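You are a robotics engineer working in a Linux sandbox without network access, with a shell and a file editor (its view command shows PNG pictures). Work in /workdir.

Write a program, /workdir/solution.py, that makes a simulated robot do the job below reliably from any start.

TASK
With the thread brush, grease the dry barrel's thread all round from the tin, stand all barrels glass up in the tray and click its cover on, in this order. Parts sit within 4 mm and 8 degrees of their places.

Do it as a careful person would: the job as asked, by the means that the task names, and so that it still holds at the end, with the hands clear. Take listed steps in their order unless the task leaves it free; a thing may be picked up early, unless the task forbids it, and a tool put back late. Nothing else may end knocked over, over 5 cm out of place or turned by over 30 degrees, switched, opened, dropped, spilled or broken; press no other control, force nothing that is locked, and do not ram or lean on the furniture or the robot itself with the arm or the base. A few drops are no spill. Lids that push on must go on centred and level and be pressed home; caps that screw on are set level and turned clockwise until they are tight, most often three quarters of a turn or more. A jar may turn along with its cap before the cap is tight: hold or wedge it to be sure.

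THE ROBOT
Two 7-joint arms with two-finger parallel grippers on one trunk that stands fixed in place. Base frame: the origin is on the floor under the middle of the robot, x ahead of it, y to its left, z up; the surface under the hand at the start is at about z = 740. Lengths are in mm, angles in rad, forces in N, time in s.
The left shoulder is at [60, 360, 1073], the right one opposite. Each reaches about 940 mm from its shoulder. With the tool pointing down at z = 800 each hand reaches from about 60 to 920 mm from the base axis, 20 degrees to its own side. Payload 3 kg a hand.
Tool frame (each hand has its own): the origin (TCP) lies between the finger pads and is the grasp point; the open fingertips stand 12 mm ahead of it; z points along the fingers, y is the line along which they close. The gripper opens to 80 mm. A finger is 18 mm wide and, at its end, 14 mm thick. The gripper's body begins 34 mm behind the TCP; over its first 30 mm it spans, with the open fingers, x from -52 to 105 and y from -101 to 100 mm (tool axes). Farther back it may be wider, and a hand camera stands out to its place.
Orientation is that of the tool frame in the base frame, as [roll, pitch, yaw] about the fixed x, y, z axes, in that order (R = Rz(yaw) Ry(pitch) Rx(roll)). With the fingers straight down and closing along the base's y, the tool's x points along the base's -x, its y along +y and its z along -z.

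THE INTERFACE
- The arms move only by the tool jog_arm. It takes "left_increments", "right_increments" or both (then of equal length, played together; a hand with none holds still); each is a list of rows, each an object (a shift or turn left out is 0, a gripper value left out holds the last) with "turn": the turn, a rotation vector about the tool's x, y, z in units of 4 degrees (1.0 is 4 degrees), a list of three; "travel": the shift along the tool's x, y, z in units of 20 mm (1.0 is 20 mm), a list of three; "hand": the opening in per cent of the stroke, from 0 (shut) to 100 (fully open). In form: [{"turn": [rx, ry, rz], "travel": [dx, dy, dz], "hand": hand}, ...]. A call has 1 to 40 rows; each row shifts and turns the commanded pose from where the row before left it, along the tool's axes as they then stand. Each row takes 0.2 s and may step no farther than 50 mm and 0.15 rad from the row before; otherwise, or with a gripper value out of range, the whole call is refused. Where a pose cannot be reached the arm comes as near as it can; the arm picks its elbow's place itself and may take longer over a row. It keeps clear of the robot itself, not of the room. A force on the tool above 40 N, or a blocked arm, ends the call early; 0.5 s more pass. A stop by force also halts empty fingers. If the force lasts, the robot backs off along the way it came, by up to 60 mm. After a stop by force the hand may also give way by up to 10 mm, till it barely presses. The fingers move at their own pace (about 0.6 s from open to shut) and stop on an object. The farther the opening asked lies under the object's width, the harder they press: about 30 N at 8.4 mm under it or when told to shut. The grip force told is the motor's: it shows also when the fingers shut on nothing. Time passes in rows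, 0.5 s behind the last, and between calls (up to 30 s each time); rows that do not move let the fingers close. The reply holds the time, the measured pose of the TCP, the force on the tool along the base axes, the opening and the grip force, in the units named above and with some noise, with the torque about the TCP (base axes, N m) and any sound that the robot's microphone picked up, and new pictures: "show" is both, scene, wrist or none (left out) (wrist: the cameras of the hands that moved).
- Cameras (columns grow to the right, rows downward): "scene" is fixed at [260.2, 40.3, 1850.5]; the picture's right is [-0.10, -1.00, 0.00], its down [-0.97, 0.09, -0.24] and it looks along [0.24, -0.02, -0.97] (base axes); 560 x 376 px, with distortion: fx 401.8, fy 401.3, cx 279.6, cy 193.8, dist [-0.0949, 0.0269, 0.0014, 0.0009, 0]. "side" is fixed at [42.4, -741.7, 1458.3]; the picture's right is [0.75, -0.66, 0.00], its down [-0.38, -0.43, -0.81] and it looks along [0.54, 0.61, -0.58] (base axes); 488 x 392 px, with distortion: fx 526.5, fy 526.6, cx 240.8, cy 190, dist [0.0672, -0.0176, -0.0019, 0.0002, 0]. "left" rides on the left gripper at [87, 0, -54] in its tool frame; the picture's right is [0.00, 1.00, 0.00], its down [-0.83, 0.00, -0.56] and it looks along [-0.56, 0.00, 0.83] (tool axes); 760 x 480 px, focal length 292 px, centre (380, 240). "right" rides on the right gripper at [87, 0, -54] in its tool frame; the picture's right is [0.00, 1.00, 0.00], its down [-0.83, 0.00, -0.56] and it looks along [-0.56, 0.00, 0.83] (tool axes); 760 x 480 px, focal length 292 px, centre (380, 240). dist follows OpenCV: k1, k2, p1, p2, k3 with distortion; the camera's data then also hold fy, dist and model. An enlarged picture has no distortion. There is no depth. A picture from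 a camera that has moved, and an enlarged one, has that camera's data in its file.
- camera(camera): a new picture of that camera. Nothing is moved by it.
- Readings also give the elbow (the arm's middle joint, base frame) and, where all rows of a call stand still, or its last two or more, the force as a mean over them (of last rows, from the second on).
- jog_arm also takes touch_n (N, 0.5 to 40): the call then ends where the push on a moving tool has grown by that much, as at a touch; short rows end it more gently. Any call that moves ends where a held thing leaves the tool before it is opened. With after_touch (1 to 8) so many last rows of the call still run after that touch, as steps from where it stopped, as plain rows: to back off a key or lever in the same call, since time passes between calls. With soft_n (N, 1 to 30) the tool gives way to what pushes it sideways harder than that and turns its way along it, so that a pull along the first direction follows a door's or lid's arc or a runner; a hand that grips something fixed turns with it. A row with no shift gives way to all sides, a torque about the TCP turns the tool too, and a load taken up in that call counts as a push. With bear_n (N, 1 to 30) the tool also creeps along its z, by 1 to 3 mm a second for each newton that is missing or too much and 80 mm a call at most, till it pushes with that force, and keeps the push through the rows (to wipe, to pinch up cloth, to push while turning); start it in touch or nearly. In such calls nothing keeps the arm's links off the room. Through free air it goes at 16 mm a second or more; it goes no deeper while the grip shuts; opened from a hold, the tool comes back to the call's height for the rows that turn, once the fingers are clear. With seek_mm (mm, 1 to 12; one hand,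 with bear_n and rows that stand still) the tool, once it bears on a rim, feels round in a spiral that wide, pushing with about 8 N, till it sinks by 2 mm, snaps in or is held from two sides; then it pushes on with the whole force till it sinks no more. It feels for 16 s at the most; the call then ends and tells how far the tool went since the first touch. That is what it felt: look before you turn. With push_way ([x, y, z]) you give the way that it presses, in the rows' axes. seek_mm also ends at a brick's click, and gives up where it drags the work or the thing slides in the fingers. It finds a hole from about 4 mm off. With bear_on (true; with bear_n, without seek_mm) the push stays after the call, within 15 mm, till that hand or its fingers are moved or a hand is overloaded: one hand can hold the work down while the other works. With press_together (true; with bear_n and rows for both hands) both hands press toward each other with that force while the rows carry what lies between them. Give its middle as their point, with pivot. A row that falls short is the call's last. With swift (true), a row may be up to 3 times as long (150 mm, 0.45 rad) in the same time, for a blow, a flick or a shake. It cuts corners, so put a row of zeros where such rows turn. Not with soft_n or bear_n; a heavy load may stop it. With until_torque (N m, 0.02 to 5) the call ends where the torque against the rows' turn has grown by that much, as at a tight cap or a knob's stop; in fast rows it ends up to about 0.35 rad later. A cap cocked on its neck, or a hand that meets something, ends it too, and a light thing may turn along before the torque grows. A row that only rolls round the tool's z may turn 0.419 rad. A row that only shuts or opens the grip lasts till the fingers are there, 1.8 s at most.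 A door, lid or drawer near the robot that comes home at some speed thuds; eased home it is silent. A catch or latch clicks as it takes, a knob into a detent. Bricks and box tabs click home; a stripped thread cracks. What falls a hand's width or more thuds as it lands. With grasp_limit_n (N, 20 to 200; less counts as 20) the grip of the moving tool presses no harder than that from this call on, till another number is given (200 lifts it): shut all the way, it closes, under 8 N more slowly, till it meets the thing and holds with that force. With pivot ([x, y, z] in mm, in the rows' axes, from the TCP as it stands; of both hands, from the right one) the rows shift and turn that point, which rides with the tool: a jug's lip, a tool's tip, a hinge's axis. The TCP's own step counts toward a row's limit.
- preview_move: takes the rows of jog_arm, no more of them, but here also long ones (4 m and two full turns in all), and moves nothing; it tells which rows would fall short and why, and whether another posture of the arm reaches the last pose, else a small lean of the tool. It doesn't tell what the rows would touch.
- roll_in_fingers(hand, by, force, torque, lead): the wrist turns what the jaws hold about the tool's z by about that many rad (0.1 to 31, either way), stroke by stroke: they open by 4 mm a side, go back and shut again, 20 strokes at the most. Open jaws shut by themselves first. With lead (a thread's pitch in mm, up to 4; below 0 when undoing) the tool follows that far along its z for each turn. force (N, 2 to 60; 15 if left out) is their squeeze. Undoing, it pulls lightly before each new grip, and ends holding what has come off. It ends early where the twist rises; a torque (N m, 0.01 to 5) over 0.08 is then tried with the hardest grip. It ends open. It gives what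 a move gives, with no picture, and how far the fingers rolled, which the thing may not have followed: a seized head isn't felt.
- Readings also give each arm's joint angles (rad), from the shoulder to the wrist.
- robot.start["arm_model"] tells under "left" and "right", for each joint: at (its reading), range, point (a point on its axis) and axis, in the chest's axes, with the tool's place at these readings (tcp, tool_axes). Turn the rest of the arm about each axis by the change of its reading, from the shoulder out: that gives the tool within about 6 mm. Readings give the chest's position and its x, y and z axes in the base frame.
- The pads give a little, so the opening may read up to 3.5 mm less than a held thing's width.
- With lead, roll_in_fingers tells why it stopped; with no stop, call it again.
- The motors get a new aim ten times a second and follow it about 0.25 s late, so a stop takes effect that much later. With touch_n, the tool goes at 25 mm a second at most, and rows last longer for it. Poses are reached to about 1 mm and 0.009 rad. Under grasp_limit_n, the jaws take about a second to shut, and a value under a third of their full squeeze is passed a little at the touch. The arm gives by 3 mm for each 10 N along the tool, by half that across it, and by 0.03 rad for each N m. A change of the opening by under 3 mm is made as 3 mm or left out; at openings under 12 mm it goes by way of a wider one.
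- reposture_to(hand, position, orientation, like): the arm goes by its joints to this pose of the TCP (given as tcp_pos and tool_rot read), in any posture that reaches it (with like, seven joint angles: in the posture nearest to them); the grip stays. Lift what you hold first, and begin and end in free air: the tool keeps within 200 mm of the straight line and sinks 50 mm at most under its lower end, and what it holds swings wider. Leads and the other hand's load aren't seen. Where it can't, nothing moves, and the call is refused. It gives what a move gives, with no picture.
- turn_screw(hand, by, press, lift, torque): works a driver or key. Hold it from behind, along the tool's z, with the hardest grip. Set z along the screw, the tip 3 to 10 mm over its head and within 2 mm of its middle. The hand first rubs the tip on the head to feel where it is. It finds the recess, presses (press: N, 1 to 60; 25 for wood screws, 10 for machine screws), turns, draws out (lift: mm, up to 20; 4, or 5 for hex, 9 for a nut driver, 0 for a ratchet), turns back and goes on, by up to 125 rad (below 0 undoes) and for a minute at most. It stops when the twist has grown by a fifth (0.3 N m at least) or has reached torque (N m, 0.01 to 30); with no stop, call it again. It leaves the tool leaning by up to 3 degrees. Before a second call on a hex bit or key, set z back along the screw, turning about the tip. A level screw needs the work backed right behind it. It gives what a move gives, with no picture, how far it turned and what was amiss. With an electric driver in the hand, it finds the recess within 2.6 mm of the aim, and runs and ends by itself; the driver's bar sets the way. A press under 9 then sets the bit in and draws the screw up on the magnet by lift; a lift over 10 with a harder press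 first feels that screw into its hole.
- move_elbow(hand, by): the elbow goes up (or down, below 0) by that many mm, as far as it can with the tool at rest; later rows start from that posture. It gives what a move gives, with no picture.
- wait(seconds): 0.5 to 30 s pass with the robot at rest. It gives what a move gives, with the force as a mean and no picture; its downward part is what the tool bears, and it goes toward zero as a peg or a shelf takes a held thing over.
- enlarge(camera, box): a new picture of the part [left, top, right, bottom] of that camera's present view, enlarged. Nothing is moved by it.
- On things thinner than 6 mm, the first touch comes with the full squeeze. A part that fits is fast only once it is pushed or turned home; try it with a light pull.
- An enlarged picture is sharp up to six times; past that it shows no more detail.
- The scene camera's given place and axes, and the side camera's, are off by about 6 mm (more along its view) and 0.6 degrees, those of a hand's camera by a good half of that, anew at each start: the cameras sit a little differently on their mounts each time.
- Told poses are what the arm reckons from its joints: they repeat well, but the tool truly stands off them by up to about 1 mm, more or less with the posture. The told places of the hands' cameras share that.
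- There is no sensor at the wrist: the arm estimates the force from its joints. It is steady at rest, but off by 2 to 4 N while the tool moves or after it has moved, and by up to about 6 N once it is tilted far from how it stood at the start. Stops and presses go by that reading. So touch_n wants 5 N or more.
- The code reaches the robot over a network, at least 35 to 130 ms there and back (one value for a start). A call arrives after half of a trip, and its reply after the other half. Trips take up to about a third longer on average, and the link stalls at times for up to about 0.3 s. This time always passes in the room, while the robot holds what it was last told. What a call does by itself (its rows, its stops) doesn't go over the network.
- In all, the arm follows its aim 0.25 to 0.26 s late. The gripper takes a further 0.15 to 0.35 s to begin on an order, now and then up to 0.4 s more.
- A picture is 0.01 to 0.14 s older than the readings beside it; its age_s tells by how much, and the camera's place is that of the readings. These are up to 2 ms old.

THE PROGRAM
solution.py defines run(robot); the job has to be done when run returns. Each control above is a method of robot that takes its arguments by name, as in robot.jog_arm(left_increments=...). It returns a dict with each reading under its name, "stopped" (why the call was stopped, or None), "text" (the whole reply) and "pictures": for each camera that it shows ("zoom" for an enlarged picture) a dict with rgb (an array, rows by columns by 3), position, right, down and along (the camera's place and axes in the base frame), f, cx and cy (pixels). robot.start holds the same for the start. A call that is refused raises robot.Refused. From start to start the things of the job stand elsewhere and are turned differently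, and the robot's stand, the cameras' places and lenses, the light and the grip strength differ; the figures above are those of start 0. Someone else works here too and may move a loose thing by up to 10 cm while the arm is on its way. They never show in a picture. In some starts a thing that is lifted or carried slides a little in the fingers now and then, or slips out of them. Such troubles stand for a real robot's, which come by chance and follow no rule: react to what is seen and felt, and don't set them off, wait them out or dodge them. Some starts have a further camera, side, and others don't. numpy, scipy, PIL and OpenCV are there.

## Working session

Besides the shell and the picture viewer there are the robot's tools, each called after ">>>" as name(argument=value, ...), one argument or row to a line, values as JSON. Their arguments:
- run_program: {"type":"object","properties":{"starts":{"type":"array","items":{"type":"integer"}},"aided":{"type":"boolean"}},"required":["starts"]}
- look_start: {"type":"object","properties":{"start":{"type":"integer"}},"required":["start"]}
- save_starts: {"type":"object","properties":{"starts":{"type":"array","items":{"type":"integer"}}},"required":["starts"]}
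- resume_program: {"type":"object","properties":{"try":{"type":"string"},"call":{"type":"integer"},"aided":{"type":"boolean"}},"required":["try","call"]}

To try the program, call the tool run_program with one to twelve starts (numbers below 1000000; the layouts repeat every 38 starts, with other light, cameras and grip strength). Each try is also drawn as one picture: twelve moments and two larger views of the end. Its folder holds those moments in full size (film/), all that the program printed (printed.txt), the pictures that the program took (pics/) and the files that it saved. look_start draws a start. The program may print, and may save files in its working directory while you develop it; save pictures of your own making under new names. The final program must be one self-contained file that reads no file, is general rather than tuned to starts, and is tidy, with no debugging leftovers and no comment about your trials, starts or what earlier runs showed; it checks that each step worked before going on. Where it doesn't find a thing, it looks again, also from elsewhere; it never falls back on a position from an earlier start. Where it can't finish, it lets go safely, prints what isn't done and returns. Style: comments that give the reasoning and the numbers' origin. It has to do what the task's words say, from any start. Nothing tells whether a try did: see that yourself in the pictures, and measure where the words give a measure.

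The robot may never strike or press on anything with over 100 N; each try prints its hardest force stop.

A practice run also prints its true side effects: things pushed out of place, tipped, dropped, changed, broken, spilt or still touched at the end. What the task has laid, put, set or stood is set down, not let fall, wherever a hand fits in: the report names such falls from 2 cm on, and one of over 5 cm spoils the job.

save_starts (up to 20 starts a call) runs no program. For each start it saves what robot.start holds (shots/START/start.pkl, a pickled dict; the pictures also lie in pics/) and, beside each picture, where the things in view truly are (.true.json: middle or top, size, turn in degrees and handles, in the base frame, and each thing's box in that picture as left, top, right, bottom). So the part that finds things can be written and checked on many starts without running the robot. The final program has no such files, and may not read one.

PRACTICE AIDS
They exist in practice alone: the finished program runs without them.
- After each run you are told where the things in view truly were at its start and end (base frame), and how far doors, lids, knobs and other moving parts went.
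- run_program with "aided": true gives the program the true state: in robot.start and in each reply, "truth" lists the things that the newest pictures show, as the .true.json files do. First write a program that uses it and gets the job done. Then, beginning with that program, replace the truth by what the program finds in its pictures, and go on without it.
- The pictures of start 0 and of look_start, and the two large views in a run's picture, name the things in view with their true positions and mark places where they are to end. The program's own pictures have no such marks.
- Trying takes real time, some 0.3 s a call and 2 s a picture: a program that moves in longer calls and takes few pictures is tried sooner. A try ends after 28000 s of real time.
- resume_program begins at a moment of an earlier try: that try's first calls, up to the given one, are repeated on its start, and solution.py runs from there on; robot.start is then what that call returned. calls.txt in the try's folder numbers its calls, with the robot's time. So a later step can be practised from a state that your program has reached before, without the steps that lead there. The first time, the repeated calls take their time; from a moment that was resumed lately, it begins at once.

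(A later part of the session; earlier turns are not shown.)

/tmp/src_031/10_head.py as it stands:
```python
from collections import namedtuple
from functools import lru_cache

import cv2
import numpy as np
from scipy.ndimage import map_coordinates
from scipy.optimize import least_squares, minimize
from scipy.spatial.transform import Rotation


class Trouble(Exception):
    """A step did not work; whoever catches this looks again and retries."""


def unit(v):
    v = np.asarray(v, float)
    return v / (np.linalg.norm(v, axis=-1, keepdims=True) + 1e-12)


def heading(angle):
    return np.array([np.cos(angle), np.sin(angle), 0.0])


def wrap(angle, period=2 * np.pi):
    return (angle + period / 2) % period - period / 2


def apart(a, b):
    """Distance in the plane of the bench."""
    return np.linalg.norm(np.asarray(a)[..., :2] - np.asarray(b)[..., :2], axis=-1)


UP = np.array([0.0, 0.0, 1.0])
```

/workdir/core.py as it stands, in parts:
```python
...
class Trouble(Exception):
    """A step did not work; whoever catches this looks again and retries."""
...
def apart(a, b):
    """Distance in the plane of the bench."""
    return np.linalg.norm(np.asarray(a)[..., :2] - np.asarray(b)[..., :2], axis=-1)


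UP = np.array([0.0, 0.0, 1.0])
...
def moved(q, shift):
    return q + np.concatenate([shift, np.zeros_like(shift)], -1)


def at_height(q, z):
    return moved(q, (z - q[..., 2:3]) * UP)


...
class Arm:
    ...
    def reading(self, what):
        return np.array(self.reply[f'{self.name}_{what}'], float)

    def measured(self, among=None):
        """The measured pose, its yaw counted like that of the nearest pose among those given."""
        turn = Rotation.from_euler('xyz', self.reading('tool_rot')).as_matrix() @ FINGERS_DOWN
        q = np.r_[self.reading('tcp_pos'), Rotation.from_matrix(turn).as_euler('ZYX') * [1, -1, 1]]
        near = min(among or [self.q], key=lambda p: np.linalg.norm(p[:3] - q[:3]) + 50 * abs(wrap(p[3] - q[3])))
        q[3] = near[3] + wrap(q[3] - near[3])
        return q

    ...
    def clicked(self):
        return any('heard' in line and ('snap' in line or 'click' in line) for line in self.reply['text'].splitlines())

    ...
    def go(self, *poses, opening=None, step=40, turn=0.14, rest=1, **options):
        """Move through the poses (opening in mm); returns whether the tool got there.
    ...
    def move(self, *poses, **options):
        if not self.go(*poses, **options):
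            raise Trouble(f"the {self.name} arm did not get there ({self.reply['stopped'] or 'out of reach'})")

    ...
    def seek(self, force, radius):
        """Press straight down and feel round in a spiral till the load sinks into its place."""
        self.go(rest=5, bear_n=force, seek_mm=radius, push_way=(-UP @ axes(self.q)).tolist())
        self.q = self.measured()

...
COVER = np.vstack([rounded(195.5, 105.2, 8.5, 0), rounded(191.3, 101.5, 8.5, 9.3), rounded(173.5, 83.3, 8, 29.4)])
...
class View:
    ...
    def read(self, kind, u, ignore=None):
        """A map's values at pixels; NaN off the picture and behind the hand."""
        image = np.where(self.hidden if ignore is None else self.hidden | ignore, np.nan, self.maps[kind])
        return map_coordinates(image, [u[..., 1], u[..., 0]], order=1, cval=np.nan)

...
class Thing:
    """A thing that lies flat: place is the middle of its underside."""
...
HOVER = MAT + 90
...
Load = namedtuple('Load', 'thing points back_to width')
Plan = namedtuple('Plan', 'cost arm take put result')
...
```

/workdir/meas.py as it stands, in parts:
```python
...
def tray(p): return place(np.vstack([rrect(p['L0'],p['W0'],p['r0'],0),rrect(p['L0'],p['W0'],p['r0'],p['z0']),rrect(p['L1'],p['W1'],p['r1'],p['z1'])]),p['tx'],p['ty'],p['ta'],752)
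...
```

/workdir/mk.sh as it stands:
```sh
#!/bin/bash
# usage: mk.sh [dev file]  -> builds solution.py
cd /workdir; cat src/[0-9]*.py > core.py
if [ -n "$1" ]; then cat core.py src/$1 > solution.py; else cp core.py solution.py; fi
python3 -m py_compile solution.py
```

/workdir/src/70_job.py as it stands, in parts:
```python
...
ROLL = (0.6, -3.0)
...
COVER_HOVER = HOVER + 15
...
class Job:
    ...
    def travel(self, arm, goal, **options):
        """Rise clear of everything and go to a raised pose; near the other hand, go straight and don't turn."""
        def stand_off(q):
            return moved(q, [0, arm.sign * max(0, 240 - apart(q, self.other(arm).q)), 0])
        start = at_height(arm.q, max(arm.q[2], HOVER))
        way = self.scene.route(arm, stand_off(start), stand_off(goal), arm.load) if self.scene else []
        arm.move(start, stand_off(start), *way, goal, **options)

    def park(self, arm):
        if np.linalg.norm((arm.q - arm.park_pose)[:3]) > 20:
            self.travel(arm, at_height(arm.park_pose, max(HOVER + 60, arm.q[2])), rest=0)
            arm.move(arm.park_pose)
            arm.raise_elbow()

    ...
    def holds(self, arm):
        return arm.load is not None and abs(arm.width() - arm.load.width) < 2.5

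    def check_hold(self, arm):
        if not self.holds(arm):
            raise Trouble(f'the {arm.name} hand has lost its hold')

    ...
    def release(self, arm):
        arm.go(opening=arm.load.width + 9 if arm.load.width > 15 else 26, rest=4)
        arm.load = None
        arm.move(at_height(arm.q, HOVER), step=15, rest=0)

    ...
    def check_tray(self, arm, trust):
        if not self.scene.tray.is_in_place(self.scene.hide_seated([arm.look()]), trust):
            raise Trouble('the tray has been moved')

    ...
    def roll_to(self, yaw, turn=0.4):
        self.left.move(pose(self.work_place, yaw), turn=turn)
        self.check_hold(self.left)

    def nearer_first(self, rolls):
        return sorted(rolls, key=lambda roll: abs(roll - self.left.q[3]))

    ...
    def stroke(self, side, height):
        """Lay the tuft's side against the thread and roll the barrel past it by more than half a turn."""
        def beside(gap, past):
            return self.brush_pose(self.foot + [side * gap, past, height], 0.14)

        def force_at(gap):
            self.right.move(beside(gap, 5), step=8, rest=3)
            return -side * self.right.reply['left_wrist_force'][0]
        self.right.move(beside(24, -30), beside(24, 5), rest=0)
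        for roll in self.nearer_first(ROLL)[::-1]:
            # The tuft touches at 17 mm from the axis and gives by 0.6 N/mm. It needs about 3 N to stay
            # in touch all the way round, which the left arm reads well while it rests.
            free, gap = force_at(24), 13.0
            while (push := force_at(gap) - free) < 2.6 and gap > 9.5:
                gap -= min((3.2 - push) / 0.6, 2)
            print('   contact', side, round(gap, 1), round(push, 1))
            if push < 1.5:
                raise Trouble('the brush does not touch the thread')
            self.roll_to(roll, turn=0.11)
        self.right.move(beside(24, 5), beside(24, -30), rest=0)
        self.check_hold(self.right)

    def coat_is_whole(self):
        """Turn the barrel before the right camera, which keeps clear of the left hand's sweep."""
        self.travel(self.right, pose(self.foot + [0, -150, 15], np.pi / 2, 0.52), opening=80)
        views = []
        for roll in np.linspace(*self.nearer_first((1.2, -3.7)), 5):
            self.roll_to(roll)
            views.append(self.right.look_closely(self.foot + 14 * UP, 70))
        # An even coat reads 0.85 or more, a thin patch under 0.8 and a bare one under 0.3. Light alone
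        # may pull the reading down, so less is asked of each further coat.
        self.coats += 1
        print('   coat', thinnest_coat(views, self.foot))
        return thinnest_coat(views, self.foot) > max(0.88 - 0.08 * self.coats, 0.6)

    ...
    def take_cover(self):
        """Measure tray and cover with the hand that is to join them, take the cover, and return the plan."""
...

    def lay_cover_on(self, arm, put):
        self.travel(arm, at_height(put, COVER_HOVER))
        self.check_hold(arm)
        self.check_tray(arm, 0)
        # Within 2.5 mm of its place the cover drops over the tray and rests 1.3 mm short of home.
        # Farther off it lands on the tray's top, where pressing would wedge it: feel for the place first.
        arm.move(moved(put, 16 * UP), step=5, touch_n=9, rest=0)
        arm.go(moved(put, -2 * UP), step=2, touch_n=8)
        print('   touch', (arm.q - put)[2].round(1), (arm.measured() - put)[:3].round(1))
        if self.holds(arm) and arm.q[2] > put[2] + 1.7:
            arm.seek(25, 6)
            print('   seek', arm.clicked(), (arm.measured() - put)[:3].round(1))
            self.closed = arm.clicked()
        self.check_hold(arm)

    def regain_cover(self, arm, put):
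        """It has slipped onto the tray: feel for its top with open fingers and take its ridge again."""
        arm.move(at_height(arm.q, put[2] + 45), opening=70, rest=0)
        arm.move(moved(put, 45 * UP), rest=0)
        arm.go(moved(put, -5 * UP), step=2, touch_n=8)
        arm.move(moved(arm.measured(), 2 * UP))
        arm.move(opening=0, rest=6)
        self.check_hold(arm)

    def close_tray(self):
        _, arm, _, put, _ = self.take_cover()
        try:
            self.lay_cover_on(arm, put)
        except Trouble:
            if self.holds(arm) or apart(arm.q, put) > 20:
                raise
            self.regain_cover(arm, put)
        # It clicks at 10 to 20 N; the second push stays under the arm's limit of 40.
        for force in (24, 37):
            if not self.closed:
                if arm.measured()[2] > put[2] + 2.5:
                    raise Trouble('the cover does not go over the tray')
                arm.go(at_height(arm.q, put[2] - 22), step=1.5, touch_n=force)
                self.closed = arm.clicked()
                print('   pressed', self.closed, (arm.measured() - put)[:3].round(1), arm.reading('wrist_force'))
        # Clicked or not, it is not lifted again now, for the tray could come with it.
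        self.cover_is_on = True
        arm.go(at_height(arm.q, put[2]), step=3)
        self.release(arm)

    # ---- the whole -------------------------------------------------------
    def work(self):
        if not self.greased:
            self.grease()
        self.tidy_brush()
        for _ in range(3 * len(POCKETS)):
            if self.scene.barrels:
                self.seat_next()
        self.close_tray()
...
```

View /workdir/view/a.png

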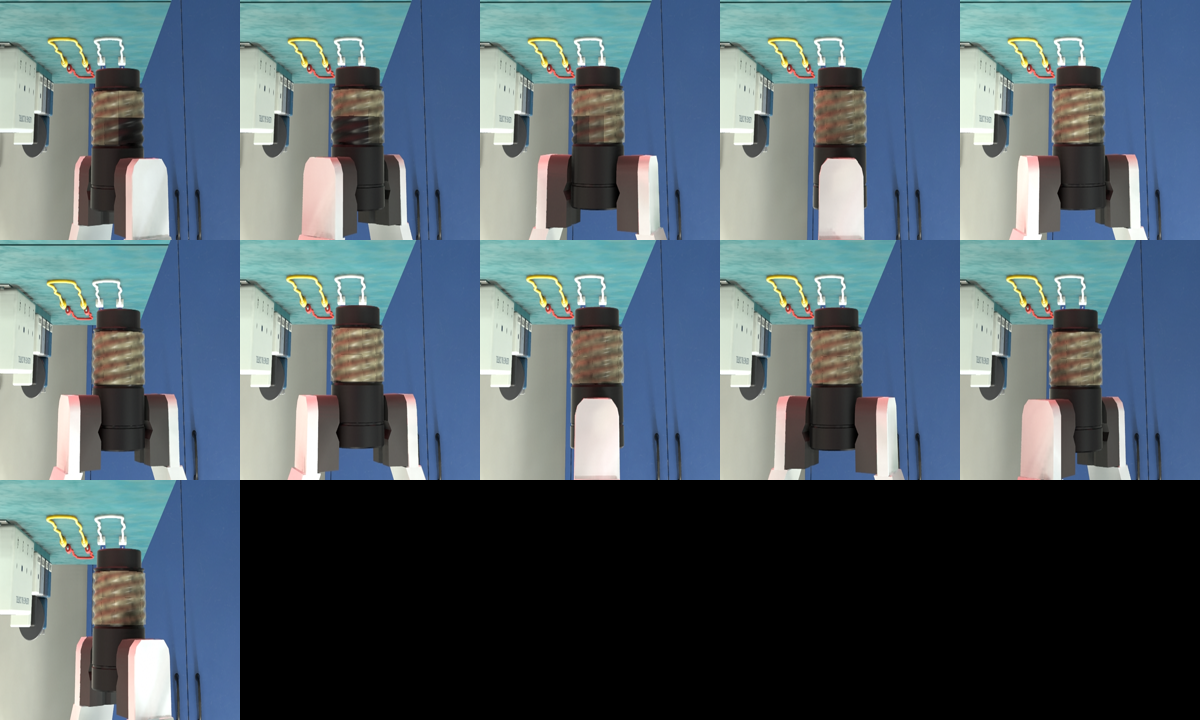

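```bash
cd /workdir && python3 - <<'E'
p='src/70_job.py'; s=open(p).read()
old=s[s.index("    def lay_cover_on("):s.index("    # ---- the whole")]
new='''    def lay_cover_on(self, arm, put):
        self.travel(arm, at_height(put, COVER_HOVER))
        self.check_hold(arm)
        self.check_tray(arm, 0)
        # Within 2.5 mm of its place the cover drops over the tray and rests 1.3 mm short of home.
        # Farther off it lands on the tray's top, where pressing would wedge it: feel for the place first.
        arm.move(moved(put, 16 * UP), step=5, touch_n=9, rest=0)
        arm.go(moved(put, -2 * UP), step=2, touch_n=8)
        print('   touch', (arm.q - put)[2].round(1), (arm.measured() - put)[:3].round(1))
        if self.holds(arm) and arm.q[2] > put[2] + 1.7:
            arm.seek(25, 6)
            print('   seek', arm.clicked(), (arm.measured() - put)[:3].round(1))
            self.closed = arm.clicked()
        self.check_hold(arm)

    def regrip_cover(self, arm, put):
        """Feel for its top with open fingers and take its ridge anew; the hand's height then tells the cover's."""
        arm.move(opening=60, rest=4)
        arm.go(at_height(arm.q, put[2] - 5), step=2, touch_n=8)
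        arm.move(moved(arm.measured(), 2 * UP))
        arm.move(opening=0, rest=6)
        print('   regrip', (arm.measured() - put)[:3].round(1))
        self.check_hold(arm)

    def close_tray(self):
        _, arm, _, put, _ = self.take_cover()

        def rides_high():
            return not self.closed and arm.measured()[2] > put[2] + 2.5
        try:
            self.lay_cover_on(arm, put)
        except Trouble:
            if self.holds(arm) or apart(arm.q, put) > 15:
                raise
        # It may have slipped out onto the tray, or have slid in the fingers and only seem high.
        if rides_high() or not self.holds(arm):
            self.regrip_cover(arm, put)
        if rides_high():
            arm.move(at_height(arm.q, COVER_HOVER + 10), step=10)
            raise Trouble('the cover does not go over the tray')
        # It clicks at 10 to 20 N; the second push stays under the arm's limit of 40.
        for force in (24, 37):
            if not self.closed:
                arm.go(at_height(arm.q, put[2] - 22), step=1.5, touch_n=force)
                self.closed = arm.clicked()
                print('   pressed', self.closed, (arm.measured() - put)[:3].round(1), arm.reading('wrist_force'))
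        # Clicked or not, it is not lifted again now, for the tray could come with it.
        self.cover_is_on = True
        arm.go(at_height(arm.q, put[2]), step=3)
        self.release(arm)

'''
s=s.replace(old,new)
s=s.replace('''        start = at_height(arm.q, max(arm.q[2], HOVER))
        way =''','''        start = at_height(arm.q, max(arm.q[2], HOVER))
        if arm.q[2] < HOVER - 30:  # in a call of its own, since the arm cuts corners
            arm.move(start, step=15, rest=0)
        way =''')
old=s[s.index("        for roll in self.nearer_first(ROLL)[::-1]:"):s.index("    def coat_is_whole")]
new='''        try:
            for roll in self.nearer_first(ROLL)[::-1]:
                # The tuft touches at 17 mm from the axis and gives by 0.6 N/mm. It needs about 3 N to stay
                # in touch all the way round, which the left arm reads well while it rests.
                free, gap = force_at(24), 13.0
                while (push := force_at(gap) - free) < 2.6 and gap > 9.5:
                    gap -= min((3.2 - push) / 0.6, 2)
                print('   contact', side, round(gap, 1), round(push, 1), round(free, 1))
                if push < 1.5:
                    raise Trouble('the brush does not touch the thread')
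                self.roll_to(roll, turn=0.11)
        finally:
            self.right.move(beside(24, 5), beside(24, -30), rest=0)
        self.check_hold(self.right)

'''
s=s.replace(old,new)
open(p,'w').write(s)
E
cat > src/dev_cov.py <<'E'

class S_: pass
def run(robot):
    job=Job(robot); arm=job.right; put=arm.q.copy(); put[:3]=[764.9,-158.0,811.6]
    arm.load=Load(Thing(COVER,[0,0,0],0,'film'),COVER,put,21.5)
    job.take_cover=lambda: Plan(0,arm,None,put,None)
    job.check_tray=lambda *a: None
    job.travel=lambda *a,**k: None
    job.close_tray()
    print(job.closed)
E
./mk.sh dev_cov.py
```

```text
(no output)
```

>>> resume_program(
  try="038_start128",
  call=584,
  aided=true,
)

```text
start 128: the program ran to its end; ended at 1310 s after 11 calls; force stops 0; side effects: none; picture: runs/040_start128/film.png
truly, at the start (base frame, mm): thread brush middle [570.0, -45.0, 774.0], turned 90.0 degrees; dry barrel middle [783.0, 4.0, 770.0], turned -127.0 degrees; small blister tray middle [765.0, -156.0, 763.0], turned 72.0 degrees; finished barrel middle [684.0, 304.0, 770.0], turned 161.0 degrees; finished barrel middle [885.0, 187.0, 752.0], turned -88.0 degrees; finished barrel middle [770.0, 320.0, 770.0], turned 149.0 degrees; finished barrel middle [555.0, 112.0, 770.0], turned -171.0 degrees; finished barrel middle [727.0, 6.0, 770.0], turned -150.0 degrees; finished barrel middle [724.0, 109.0, 770.0], turned -35.0 degrees; finished barrel middle [804.0, 110.0, 770.0], turned -140.0 degrees; small clear cover middle [827.0, -385.0, 762.0], turned -167.0 degrees; lot hole plate middle [725.0, 215.0, 754.0], turned -94.0 degrees; grease tin middle [634.0, -117.0, 762.0], turned -93.0 degrees
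truly, at the end (base frame, mm): thread brush middle [569.0, -45.0, 774.0], turned 90.0 degrees; finished barrel middle [771.0, -89.0, 774.0], turned -160.0 degrees; small blister tray middle [772.0, -158.0, 763.0], turned 72.0 degrees; finished barrel middle [787.0, -187.0, 774.0], turned 53.0 degrees; finished barrel middle [729.0, -214.0, 774.0], turned 126.0 degrees; finished barrel middle [801.0, -145.0, 774.0], turned 162.0 degrees; finished barrel middle [743.0, -172.0, 774.0], turned -164.0 degrees; finished barrel middle [758.0, -131.0, 774.0], turned -44.0 degrees; finished barrel middle [772.0, -229.0, 774.0], turned 173.0 degrees; dry barrel middle [815.0, -102.0, 774.0], turned -139.0 degrees; small clear cover middle [772.0, -158.0, 790.0], turned -108.0 degrees; grease tin middle [634.0, -117.0, 762.0], turned -93.0 degrees; tray leaflet middle [1025.0, -41.0, 873.0], turned -85.0 degrees; sealed finger cot pack middle [1075.0, -380.0, 775.0], turned -97.0 degrees; lot hole plate middle [725.0, 215.0, 754.0], turned -94.0 degrees
   touch 5.1 [ 0.4 -0.1  5.1]
   seek False [ 6.8 -1.6  4.9]
   regrip [ 6.2 -4.2  0.6]
   pressed True [ 7.2 -3.6 -0.5] [-2.6 -1.5  3.5]
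True
```

```bash
cd /workdir && ls && wc -l src/*.py && cat mk.sh
```

```text
__pycache__
core.py
data.py
lay.py
lay.txt
lib0.py
meas.py
mk.sh
off0.npy
par.sh
pics
rep.py
runs
sheet.py
shots
show.sh
solution.py
src
start0
surv.sh
t1.py
t2.py
t3.py
t4.py
t5.py
t6.py
t7.py
t8.py
t9.py
t_dbg.py
t_find.py
t_plan.py
t_scene.py
t_surv.py
t_util.py
view
vis0.py
   35 src/10_head.py
  174 src/20_arm.py
   76 src/30_shapes.py
   88 src/40_view.py
  460 src/50_find.py
  216 src/60_scene.py
  499 src/70_job.py
   28 src/dev_c1.py
   18 src/dev_c2.py
    5 src/dev_c3.py
   44 src/dev_collect.py
   10 src/dev_cov.py
   33 src/dev_drop.py
   16 src/dev_drop2.py
   17 src/dev_g.py
   51 src/dev_log.py
   72 src/dev_tmp.py
 1842 total
#!/bin/bash
# usage: mk.sh [dev file]  -> builds solution.py
cd /workdir; cat src/[0-9]*.py > core.py
if [ -n "$1" ]; then cat core.py src/$1 > solution.py; else cp core.py solution.py; fi
python3 -m py_compile solution.py
```

```bash
cd /workdir && cat src/10_head.py src/20_arm.py src/30_shapes.py
```

```text
from collections import namedtuple
from contextlib import suppress
from functools import lru_cache

import cv2
import numpy as np
from scipy.ndimage import map_coordinates
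from scipy.optimize import least_squares, minimize
from scipy.spatial.transform import Rotation


class Trouble(Exception):
    """A step did not work; whoever catches this looks again and retries."""


def unit(v):
    v = np.asarray(v, float)
    return v / (np.linalg.norm(v, axis=-1, keepdims=True) + 1e-12)


def heading(angle):
    return np.array([np.cos(angle), np.sin(angle), 0.0])


def wrap(angle, period=2 * np.pi):
    return (angle + period / 2) % period - period / 2


def apart(a, b):
    """Distance in the plane of the bench."""
    return np.linalg.norm(np.asarray(a)[..., :2] - np.asarray(b)[..., :2], axis=-1)


UP = np.array([0.0, 0.0, 1.0])

# --------------------------------------------------------------------------
# The arms
# --------------------------------------------------------------------------
# A pose is (x, y, z, yaw, lean, side). With all angles 0 the fingers point down and the camera
# is on the robot's side. Yaw gives the heading, the way that the camera looks; lean tips the
# fingers toward the heading. Yaw is never wrapped, since the wrist cannot turn for ever.
FINGERS_DOWN = np.diag([-1.0, 1.0, -1.0])
CAMERA_AT = np.array([87.0, 0.0, -54.0])
CAMERA_AXES = np.array([[0, 1, 0], [-0.8272, 0, -0.5619], [-0.5619, 0, 0.8272]]).T


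def pose(place, yaw=0.0, lean=0.0):
    """One pose, or one for each of many yaws."""
    return np.stack(np.broadcast_arrays(*place[:3], yaw, lean, 0.0), -1).astype(float)


def axes(q):
    """The tool's axes (as columns) of one pose or of many."""
    return Rotation.from_euler('ZYX', q[..., 3:] * [1, -1, 1]).as_matrix() @ FINGERS_DOWN


def to_room(q, points):
    return points @ np.swapaxes(axes(q), -1, -2) + q[..., None, :3]


def to_tool(q, points):
    return (points - q[:3]) @ axes(q)


def moved(q, shift):
    return q + np.concatenate([shift, np.zeros_like(shift)], -1)


def at_height(q, z):
    return moved(q, (z - q[..., 2:3]) * UP)


def pose_for(place, in_tool, yaw, lean):
    """The pose that brings a point riding with the tool to the given place."""
    q = pose(place, yaw, lean)
    return moved(q, -axes(q) @ in_tool)


def path_through(poses, step, turn):
    """Poses after the first along straight legs, no farther apart than step mm and turn rad."""
    path = []
    for a, b in zip(poses, poses[1:]):
        n = int(np.ceil(max(np.linalg.norm((b - a)[:3]) / step, np.abs((b - a)[3:]).sum() / turn, 1e-6)))
        path += [a + (b - a) * (i + 1) / n for i in range(n)]
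    return path


class Arm:
    def __init__(self, robot, name):
        self.robot, self.name, self.sign = robot, name, 1 if name == 'left' else -1
        self.shoulder = np.array([60.0, 360.0 * self.sign, 1073.0])
        self.park_pose = pose((380, 480 * self.sign, 1020))
        self.mount_error = np.zeros(6)
        self.load = None
        self.missed = []  # poses that it failed to get to
        self.reply = robot.start
        self.q = np.zeros(6)
        self.q = self.measured()

    def reading(self, what):
        return np.array(self.reply[f'{self.name}_{what}'], float)

    def measured(self, among=None):
        """The measured pose, its yaw counted like that of the nearest pose among those given."""
        turn = Rotation.from_euler('xyz', self.reading('tool_rot')).as_matrix() @ FINGERS_DOWN
        q = np.r_[self.reading('tcp_pos'), Rotation.from_matrix(turn).as_euler('ZYX') * [1, -1, 1]]
        near = min(among or [self.q], key=lambda p: np.linalg.norm(p[:3] - q[:3]) + 50 * abs(wrap(p[3] - q[3])))
        q[3] = near[3] + wrap(q[3] - near[3])
        return q

    def width(self):
        return float(self.reading('gripper_width'))

    def clicked(self):
        return any('heard' in line and ('snap' in line or 'click' in line) for line in self.reply['text'].splitlines())

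    def bearing(self, place):
        d = np.asarray(place)[..., :2] - self.shoulder[:2]
        return np.arctan2(d[..., 1], d[..., 0])

    def yaws(self, place):
        """Headings that the wrist can take over this place; its range is lopsided."""
        return self.bearing(place) - self.sign * np.arange(-1.8, 3.45, 0.13)

    def ease(self, qs):
        """How far inside the arm's range each pose lies: below 0 is out of it, 1 is comfortable.

        Link lengths are those of robot.start['arm_model']. The elbow is taken as straight above the
        line from shoulder to wrist; the arm picks its own, so preview_move has the last word."""
        qs = np.atleast_2d(qs)
        tool = axes(qs)
        z = tool[..., 2]
        flange = qs[:, :3] - 207 * z
        forearm = unit(flange - self.shoulder)
        for _ in range(4):
            out = unit(forearm - z * np.sum(forearm * z, 1, keepdims=True))
            line = flange - 88 * out - self.shoulder
            span = np.linalg.norm(line, axis=1)
            cosine = (span ** 2 + 392.8 ** 2 - 326.6 ** 2) / (2 * span * 392.8)
            dip = (np.arccos(np.clip(cosine, -1, 1)) + 0.212)[:, None]
            line = unit(line)
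            forearm = line * np.cos(dip) - unit(UP - line * line[:, 2:]) * np.sin(dip)
        bend = np.arctan2(np.sum(forearm * out, 1), np.sum(forearm * z, 1))
        roll = np.arctan2(np.sum(out * tool[..., 1], 1), -np.sum(out * tool[..., 0], 1))
        nominal = self.bearing(qs) - qs[:, 3]
        roll = self.sign * (nominal + wrap(roll - nominal))
        return np.min([(711 - span) / 25, (bend - 0.25) / 0.25, (3.5 - roll) / 0.4, (roll + 1.93) / 0.4,
                       (span - 250) / 50, np.ones(len(qs))], axis=0)

    def rows(self, path):
        rows = []
        for a, b in zip([self.q] + path, path):
            turn = Rotation.from_matrix(axes(a).T @ axes(b)).as_rotvec()
            rows.append({'travel': (to_tool(a, b[:3]) / 20).tolist(), 'turn': (np.degrees(turn) / 4).tolist()})
        return rows

    def can_follow(self, *poses):
        rows = self.rows(path_through([self.q, *poses], 250, 0.7))
        try:
            return 'every row is in reach' in self.robot.preview_move(**{self.name + '_increments': rows})['text']
        except self.robot.Refused:
            return False

    def go(self, *poses, opening=None, step=40, turn=0.14, rest=1, **options):
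        """Move through the poses (opening in mm); returns whether the tool got there.

        Rows count from the commanded pose, which is not told: self.q is its estimate. The measured
        pose strays from it by 0.5 mm and 0.005 rad, so it only partly corrects the estimate."""
        path = path_through([self.q, *poses], step, turn)
        path += [path[-1] if path else self.q] * rest
        while path:
            part, path = path[:40], path[40:]
            rows = self.rows(part)
            if opening is not None:
                rows[0]['hand'] = opening / 0.8
            self.reply = self.robot.jog_arm(**{self.name + '_increments': rows}, **options)
            if self.reply['stopped'] or 'out of reach' in self.reply['text']:
                self.q = self.measured([self.q] + part)
                if not self.reply['stopped']:
                    self.missed += poses[-1:]
                return False
            self.q = part[-1] + (self.measured(part[-1:]) - part[-1]) * np.repeat([0.7, 0.4], 3)
        return True

    def move(self, *poses, **options):
        if not self.go(*poses, **options):
            raise Trouble(f"the {self.name} arm did not get there ({self.reply['stopped'] or 'out of reach'})")

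    def raise_elbow(self):
        """The elbow swivels of itself over many moves, and may end up in the other arm's way."""
        if self.reading('elbow')[2] < self.shoulder[2] + 290:
            with suppress(self.robot.Refused):
                self.reply = self.robot.move_elbow(hand=self.name, by=150)

    def seek(self, force, radius):
        """Press straight down and feel round in a spiral till the load sinks into its place."""
        self.go(rest=5, bear_n=force, seek_mm=radius, push_way=(-UP @ axes(self.q)).tolist())
        self.q = self.measured()

    def look(self):
        return View(self.robot.camera(camera=self.name)['pictures'][self.name], self)

    def look_closely(self, place, size):
        """An enlarged picture of so many mm round a place."""
        d = (to_tool(self.q, place) - CAMERA_AT) @ CAMERA_AXES
        middle, half = [380, 240] + 292 * d[:2] / d[2], 292 * size / 2 / d[2]
        box = np.r_[middle - half, middle + half].clip(0, [760, 480] * 2)
        return View(self.robot.enlarge(camera=self.name, box=box.round().astype(int).tolist())['pictures']['zoom'], self)

# --------------------------------------------------------------------------
# Shapes (mm), as measured in close pictures of the parts and of the hand
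# --------------------------------------------------------------------------
BENCH = 740.0
MAT = BENCH + 12


def ring(radius, z, n=24):
    a = np.arange(n) * 2 * np.pi / n
    return np.stack([radius * np.cos(a), radius * np.sin(a), np.full(n, float(z))], 1)


def rounded(length, width, radius, z):
    """Outline of a rectangle with round corners."""
    a = (np.linspace(0, np.pi / 2, 5) + np.arange(4)[:, None] * np.pi / 2).ravel()
    x = np.repeat([1, -1, -1, 1], 5) * (length / 2 - radius) + radius * np.cos(a)
    y = np.repeat([1, 1, -1, -1], 5) * (width / 2 - radius) + radius * np.sin(a)
    return np.stack([x, y, np.full(20, float(z))], 1)


def lattice(xs, ys, zs):
    return np.stack(np.meshgrid(xs, ys, zs, indexing='ij'), -1).reshape(-1, 3).astype(float)


def placed(points, place, yaw=0.0):
    """Points given in a thing's own frame, for one place and yaw or for many."""
    c, s = np.cos(yaw)[..., None], np.sin(yaw)[..., None]
    x, y, z = points.T
    return np.stack([c * x - s * y, s * x + c * y, z + 0 * c], -1) + np.asarray(place)[..., None, :3]


# A barrel: foot 0-5, thread 5-20, plain collar 20-36, glass on top; given about its middle.
BARREL_RADIUS, BARREL_HEIGHT = 12.0, 36.0
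BARREL = np.vstack([ring(10, -18), ring(12, -13), ring(12, 18)])
TRAY = np.vstack([rounded(187.6, 98.4, 9.5, 0), rounded(187.6, 98.4, 9.5, 2), rounded(185.6, 95.7, 8.5, 21)])
TRAY_HEIGHT, POCKET_FLOOR = 22.0, 4.0
POCKETS = lattice([-67.5, -22.5, 22.5, 67.5], [-22.5, 22.5], [POCKET_FLOOR])
COVER = np.vstack([rounded(195.5, 105.2, 8.5, 0), rounded(191.3, 101.5, 8.5, 9.3), rounded(173.5, 83.3, 8, 29.4)])
COVER_HOME = 15.5  # of its rim over the tray's underside once it has clicked on
TIN = ring(30, 20, 32)
GREASE_LEVEL = 15.0
BRUSH = lattice([-105, 105], [-4.5, 4.5], [-4.5, 4.5])
BRUSH_HALF, RED_MIDDLE, REST_HEIGHT = 105.0, 15.5, 22.0


def hand_pieces(opening):
    """The hand as convex pieces in the tool frame; the fingers come first."""
    pieces = []
    for side in (-1, 1):
        inner = side * opening / 2
        pieces.append(lattice([-9, 9], [inner, inner + side * 14], [-6, 12]))
        pieces.append(np.vstack([lattice([-9, 9], [inner, inner + side * 15], [-6]),
                                 lattice([-11, 11], [inner, inner + side * 26], [-20, -36])]))
    return pieces + [lattice([-21, 21], [-101, 101], [-34, -100]), lattice([-52, -21], [-18, 18], [-46, -82]),
                     np.array([[x, y, z] for x, z in ((92, -49), (105, -68), (85, -83), (71, -63), (21, -70))
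                               for y in (-14.0, 14.0)]),
                     np.vstack([ring(46, -105, 8), ring(60, -260, 8)])]


@lru_cache(None)
def hand_points(opening):
    """Points all over the hand, closest together on its small pieces."""
    share = np.linspace(0, 1, 25)[:, None, None, None]
    points = []
    for piece in hand_pieces(opening):
        between = (piece * share + piece[:, None] * (1 - share)).reshape(-1, 3)
        spacing = np.ptp(piece, axis=0).min() / 2.5
        points += [piece, between[np.unique(np.round(between / spacing), axis=0, return_index=True)[1]]]
    return np.vstack(points)


def tip_depth(lean):
    """How far the lowest corner of the fingertips lies under the TCP."""
    return 12 * np.cos(lean) + 9 * abs(np.sin(lean))
```

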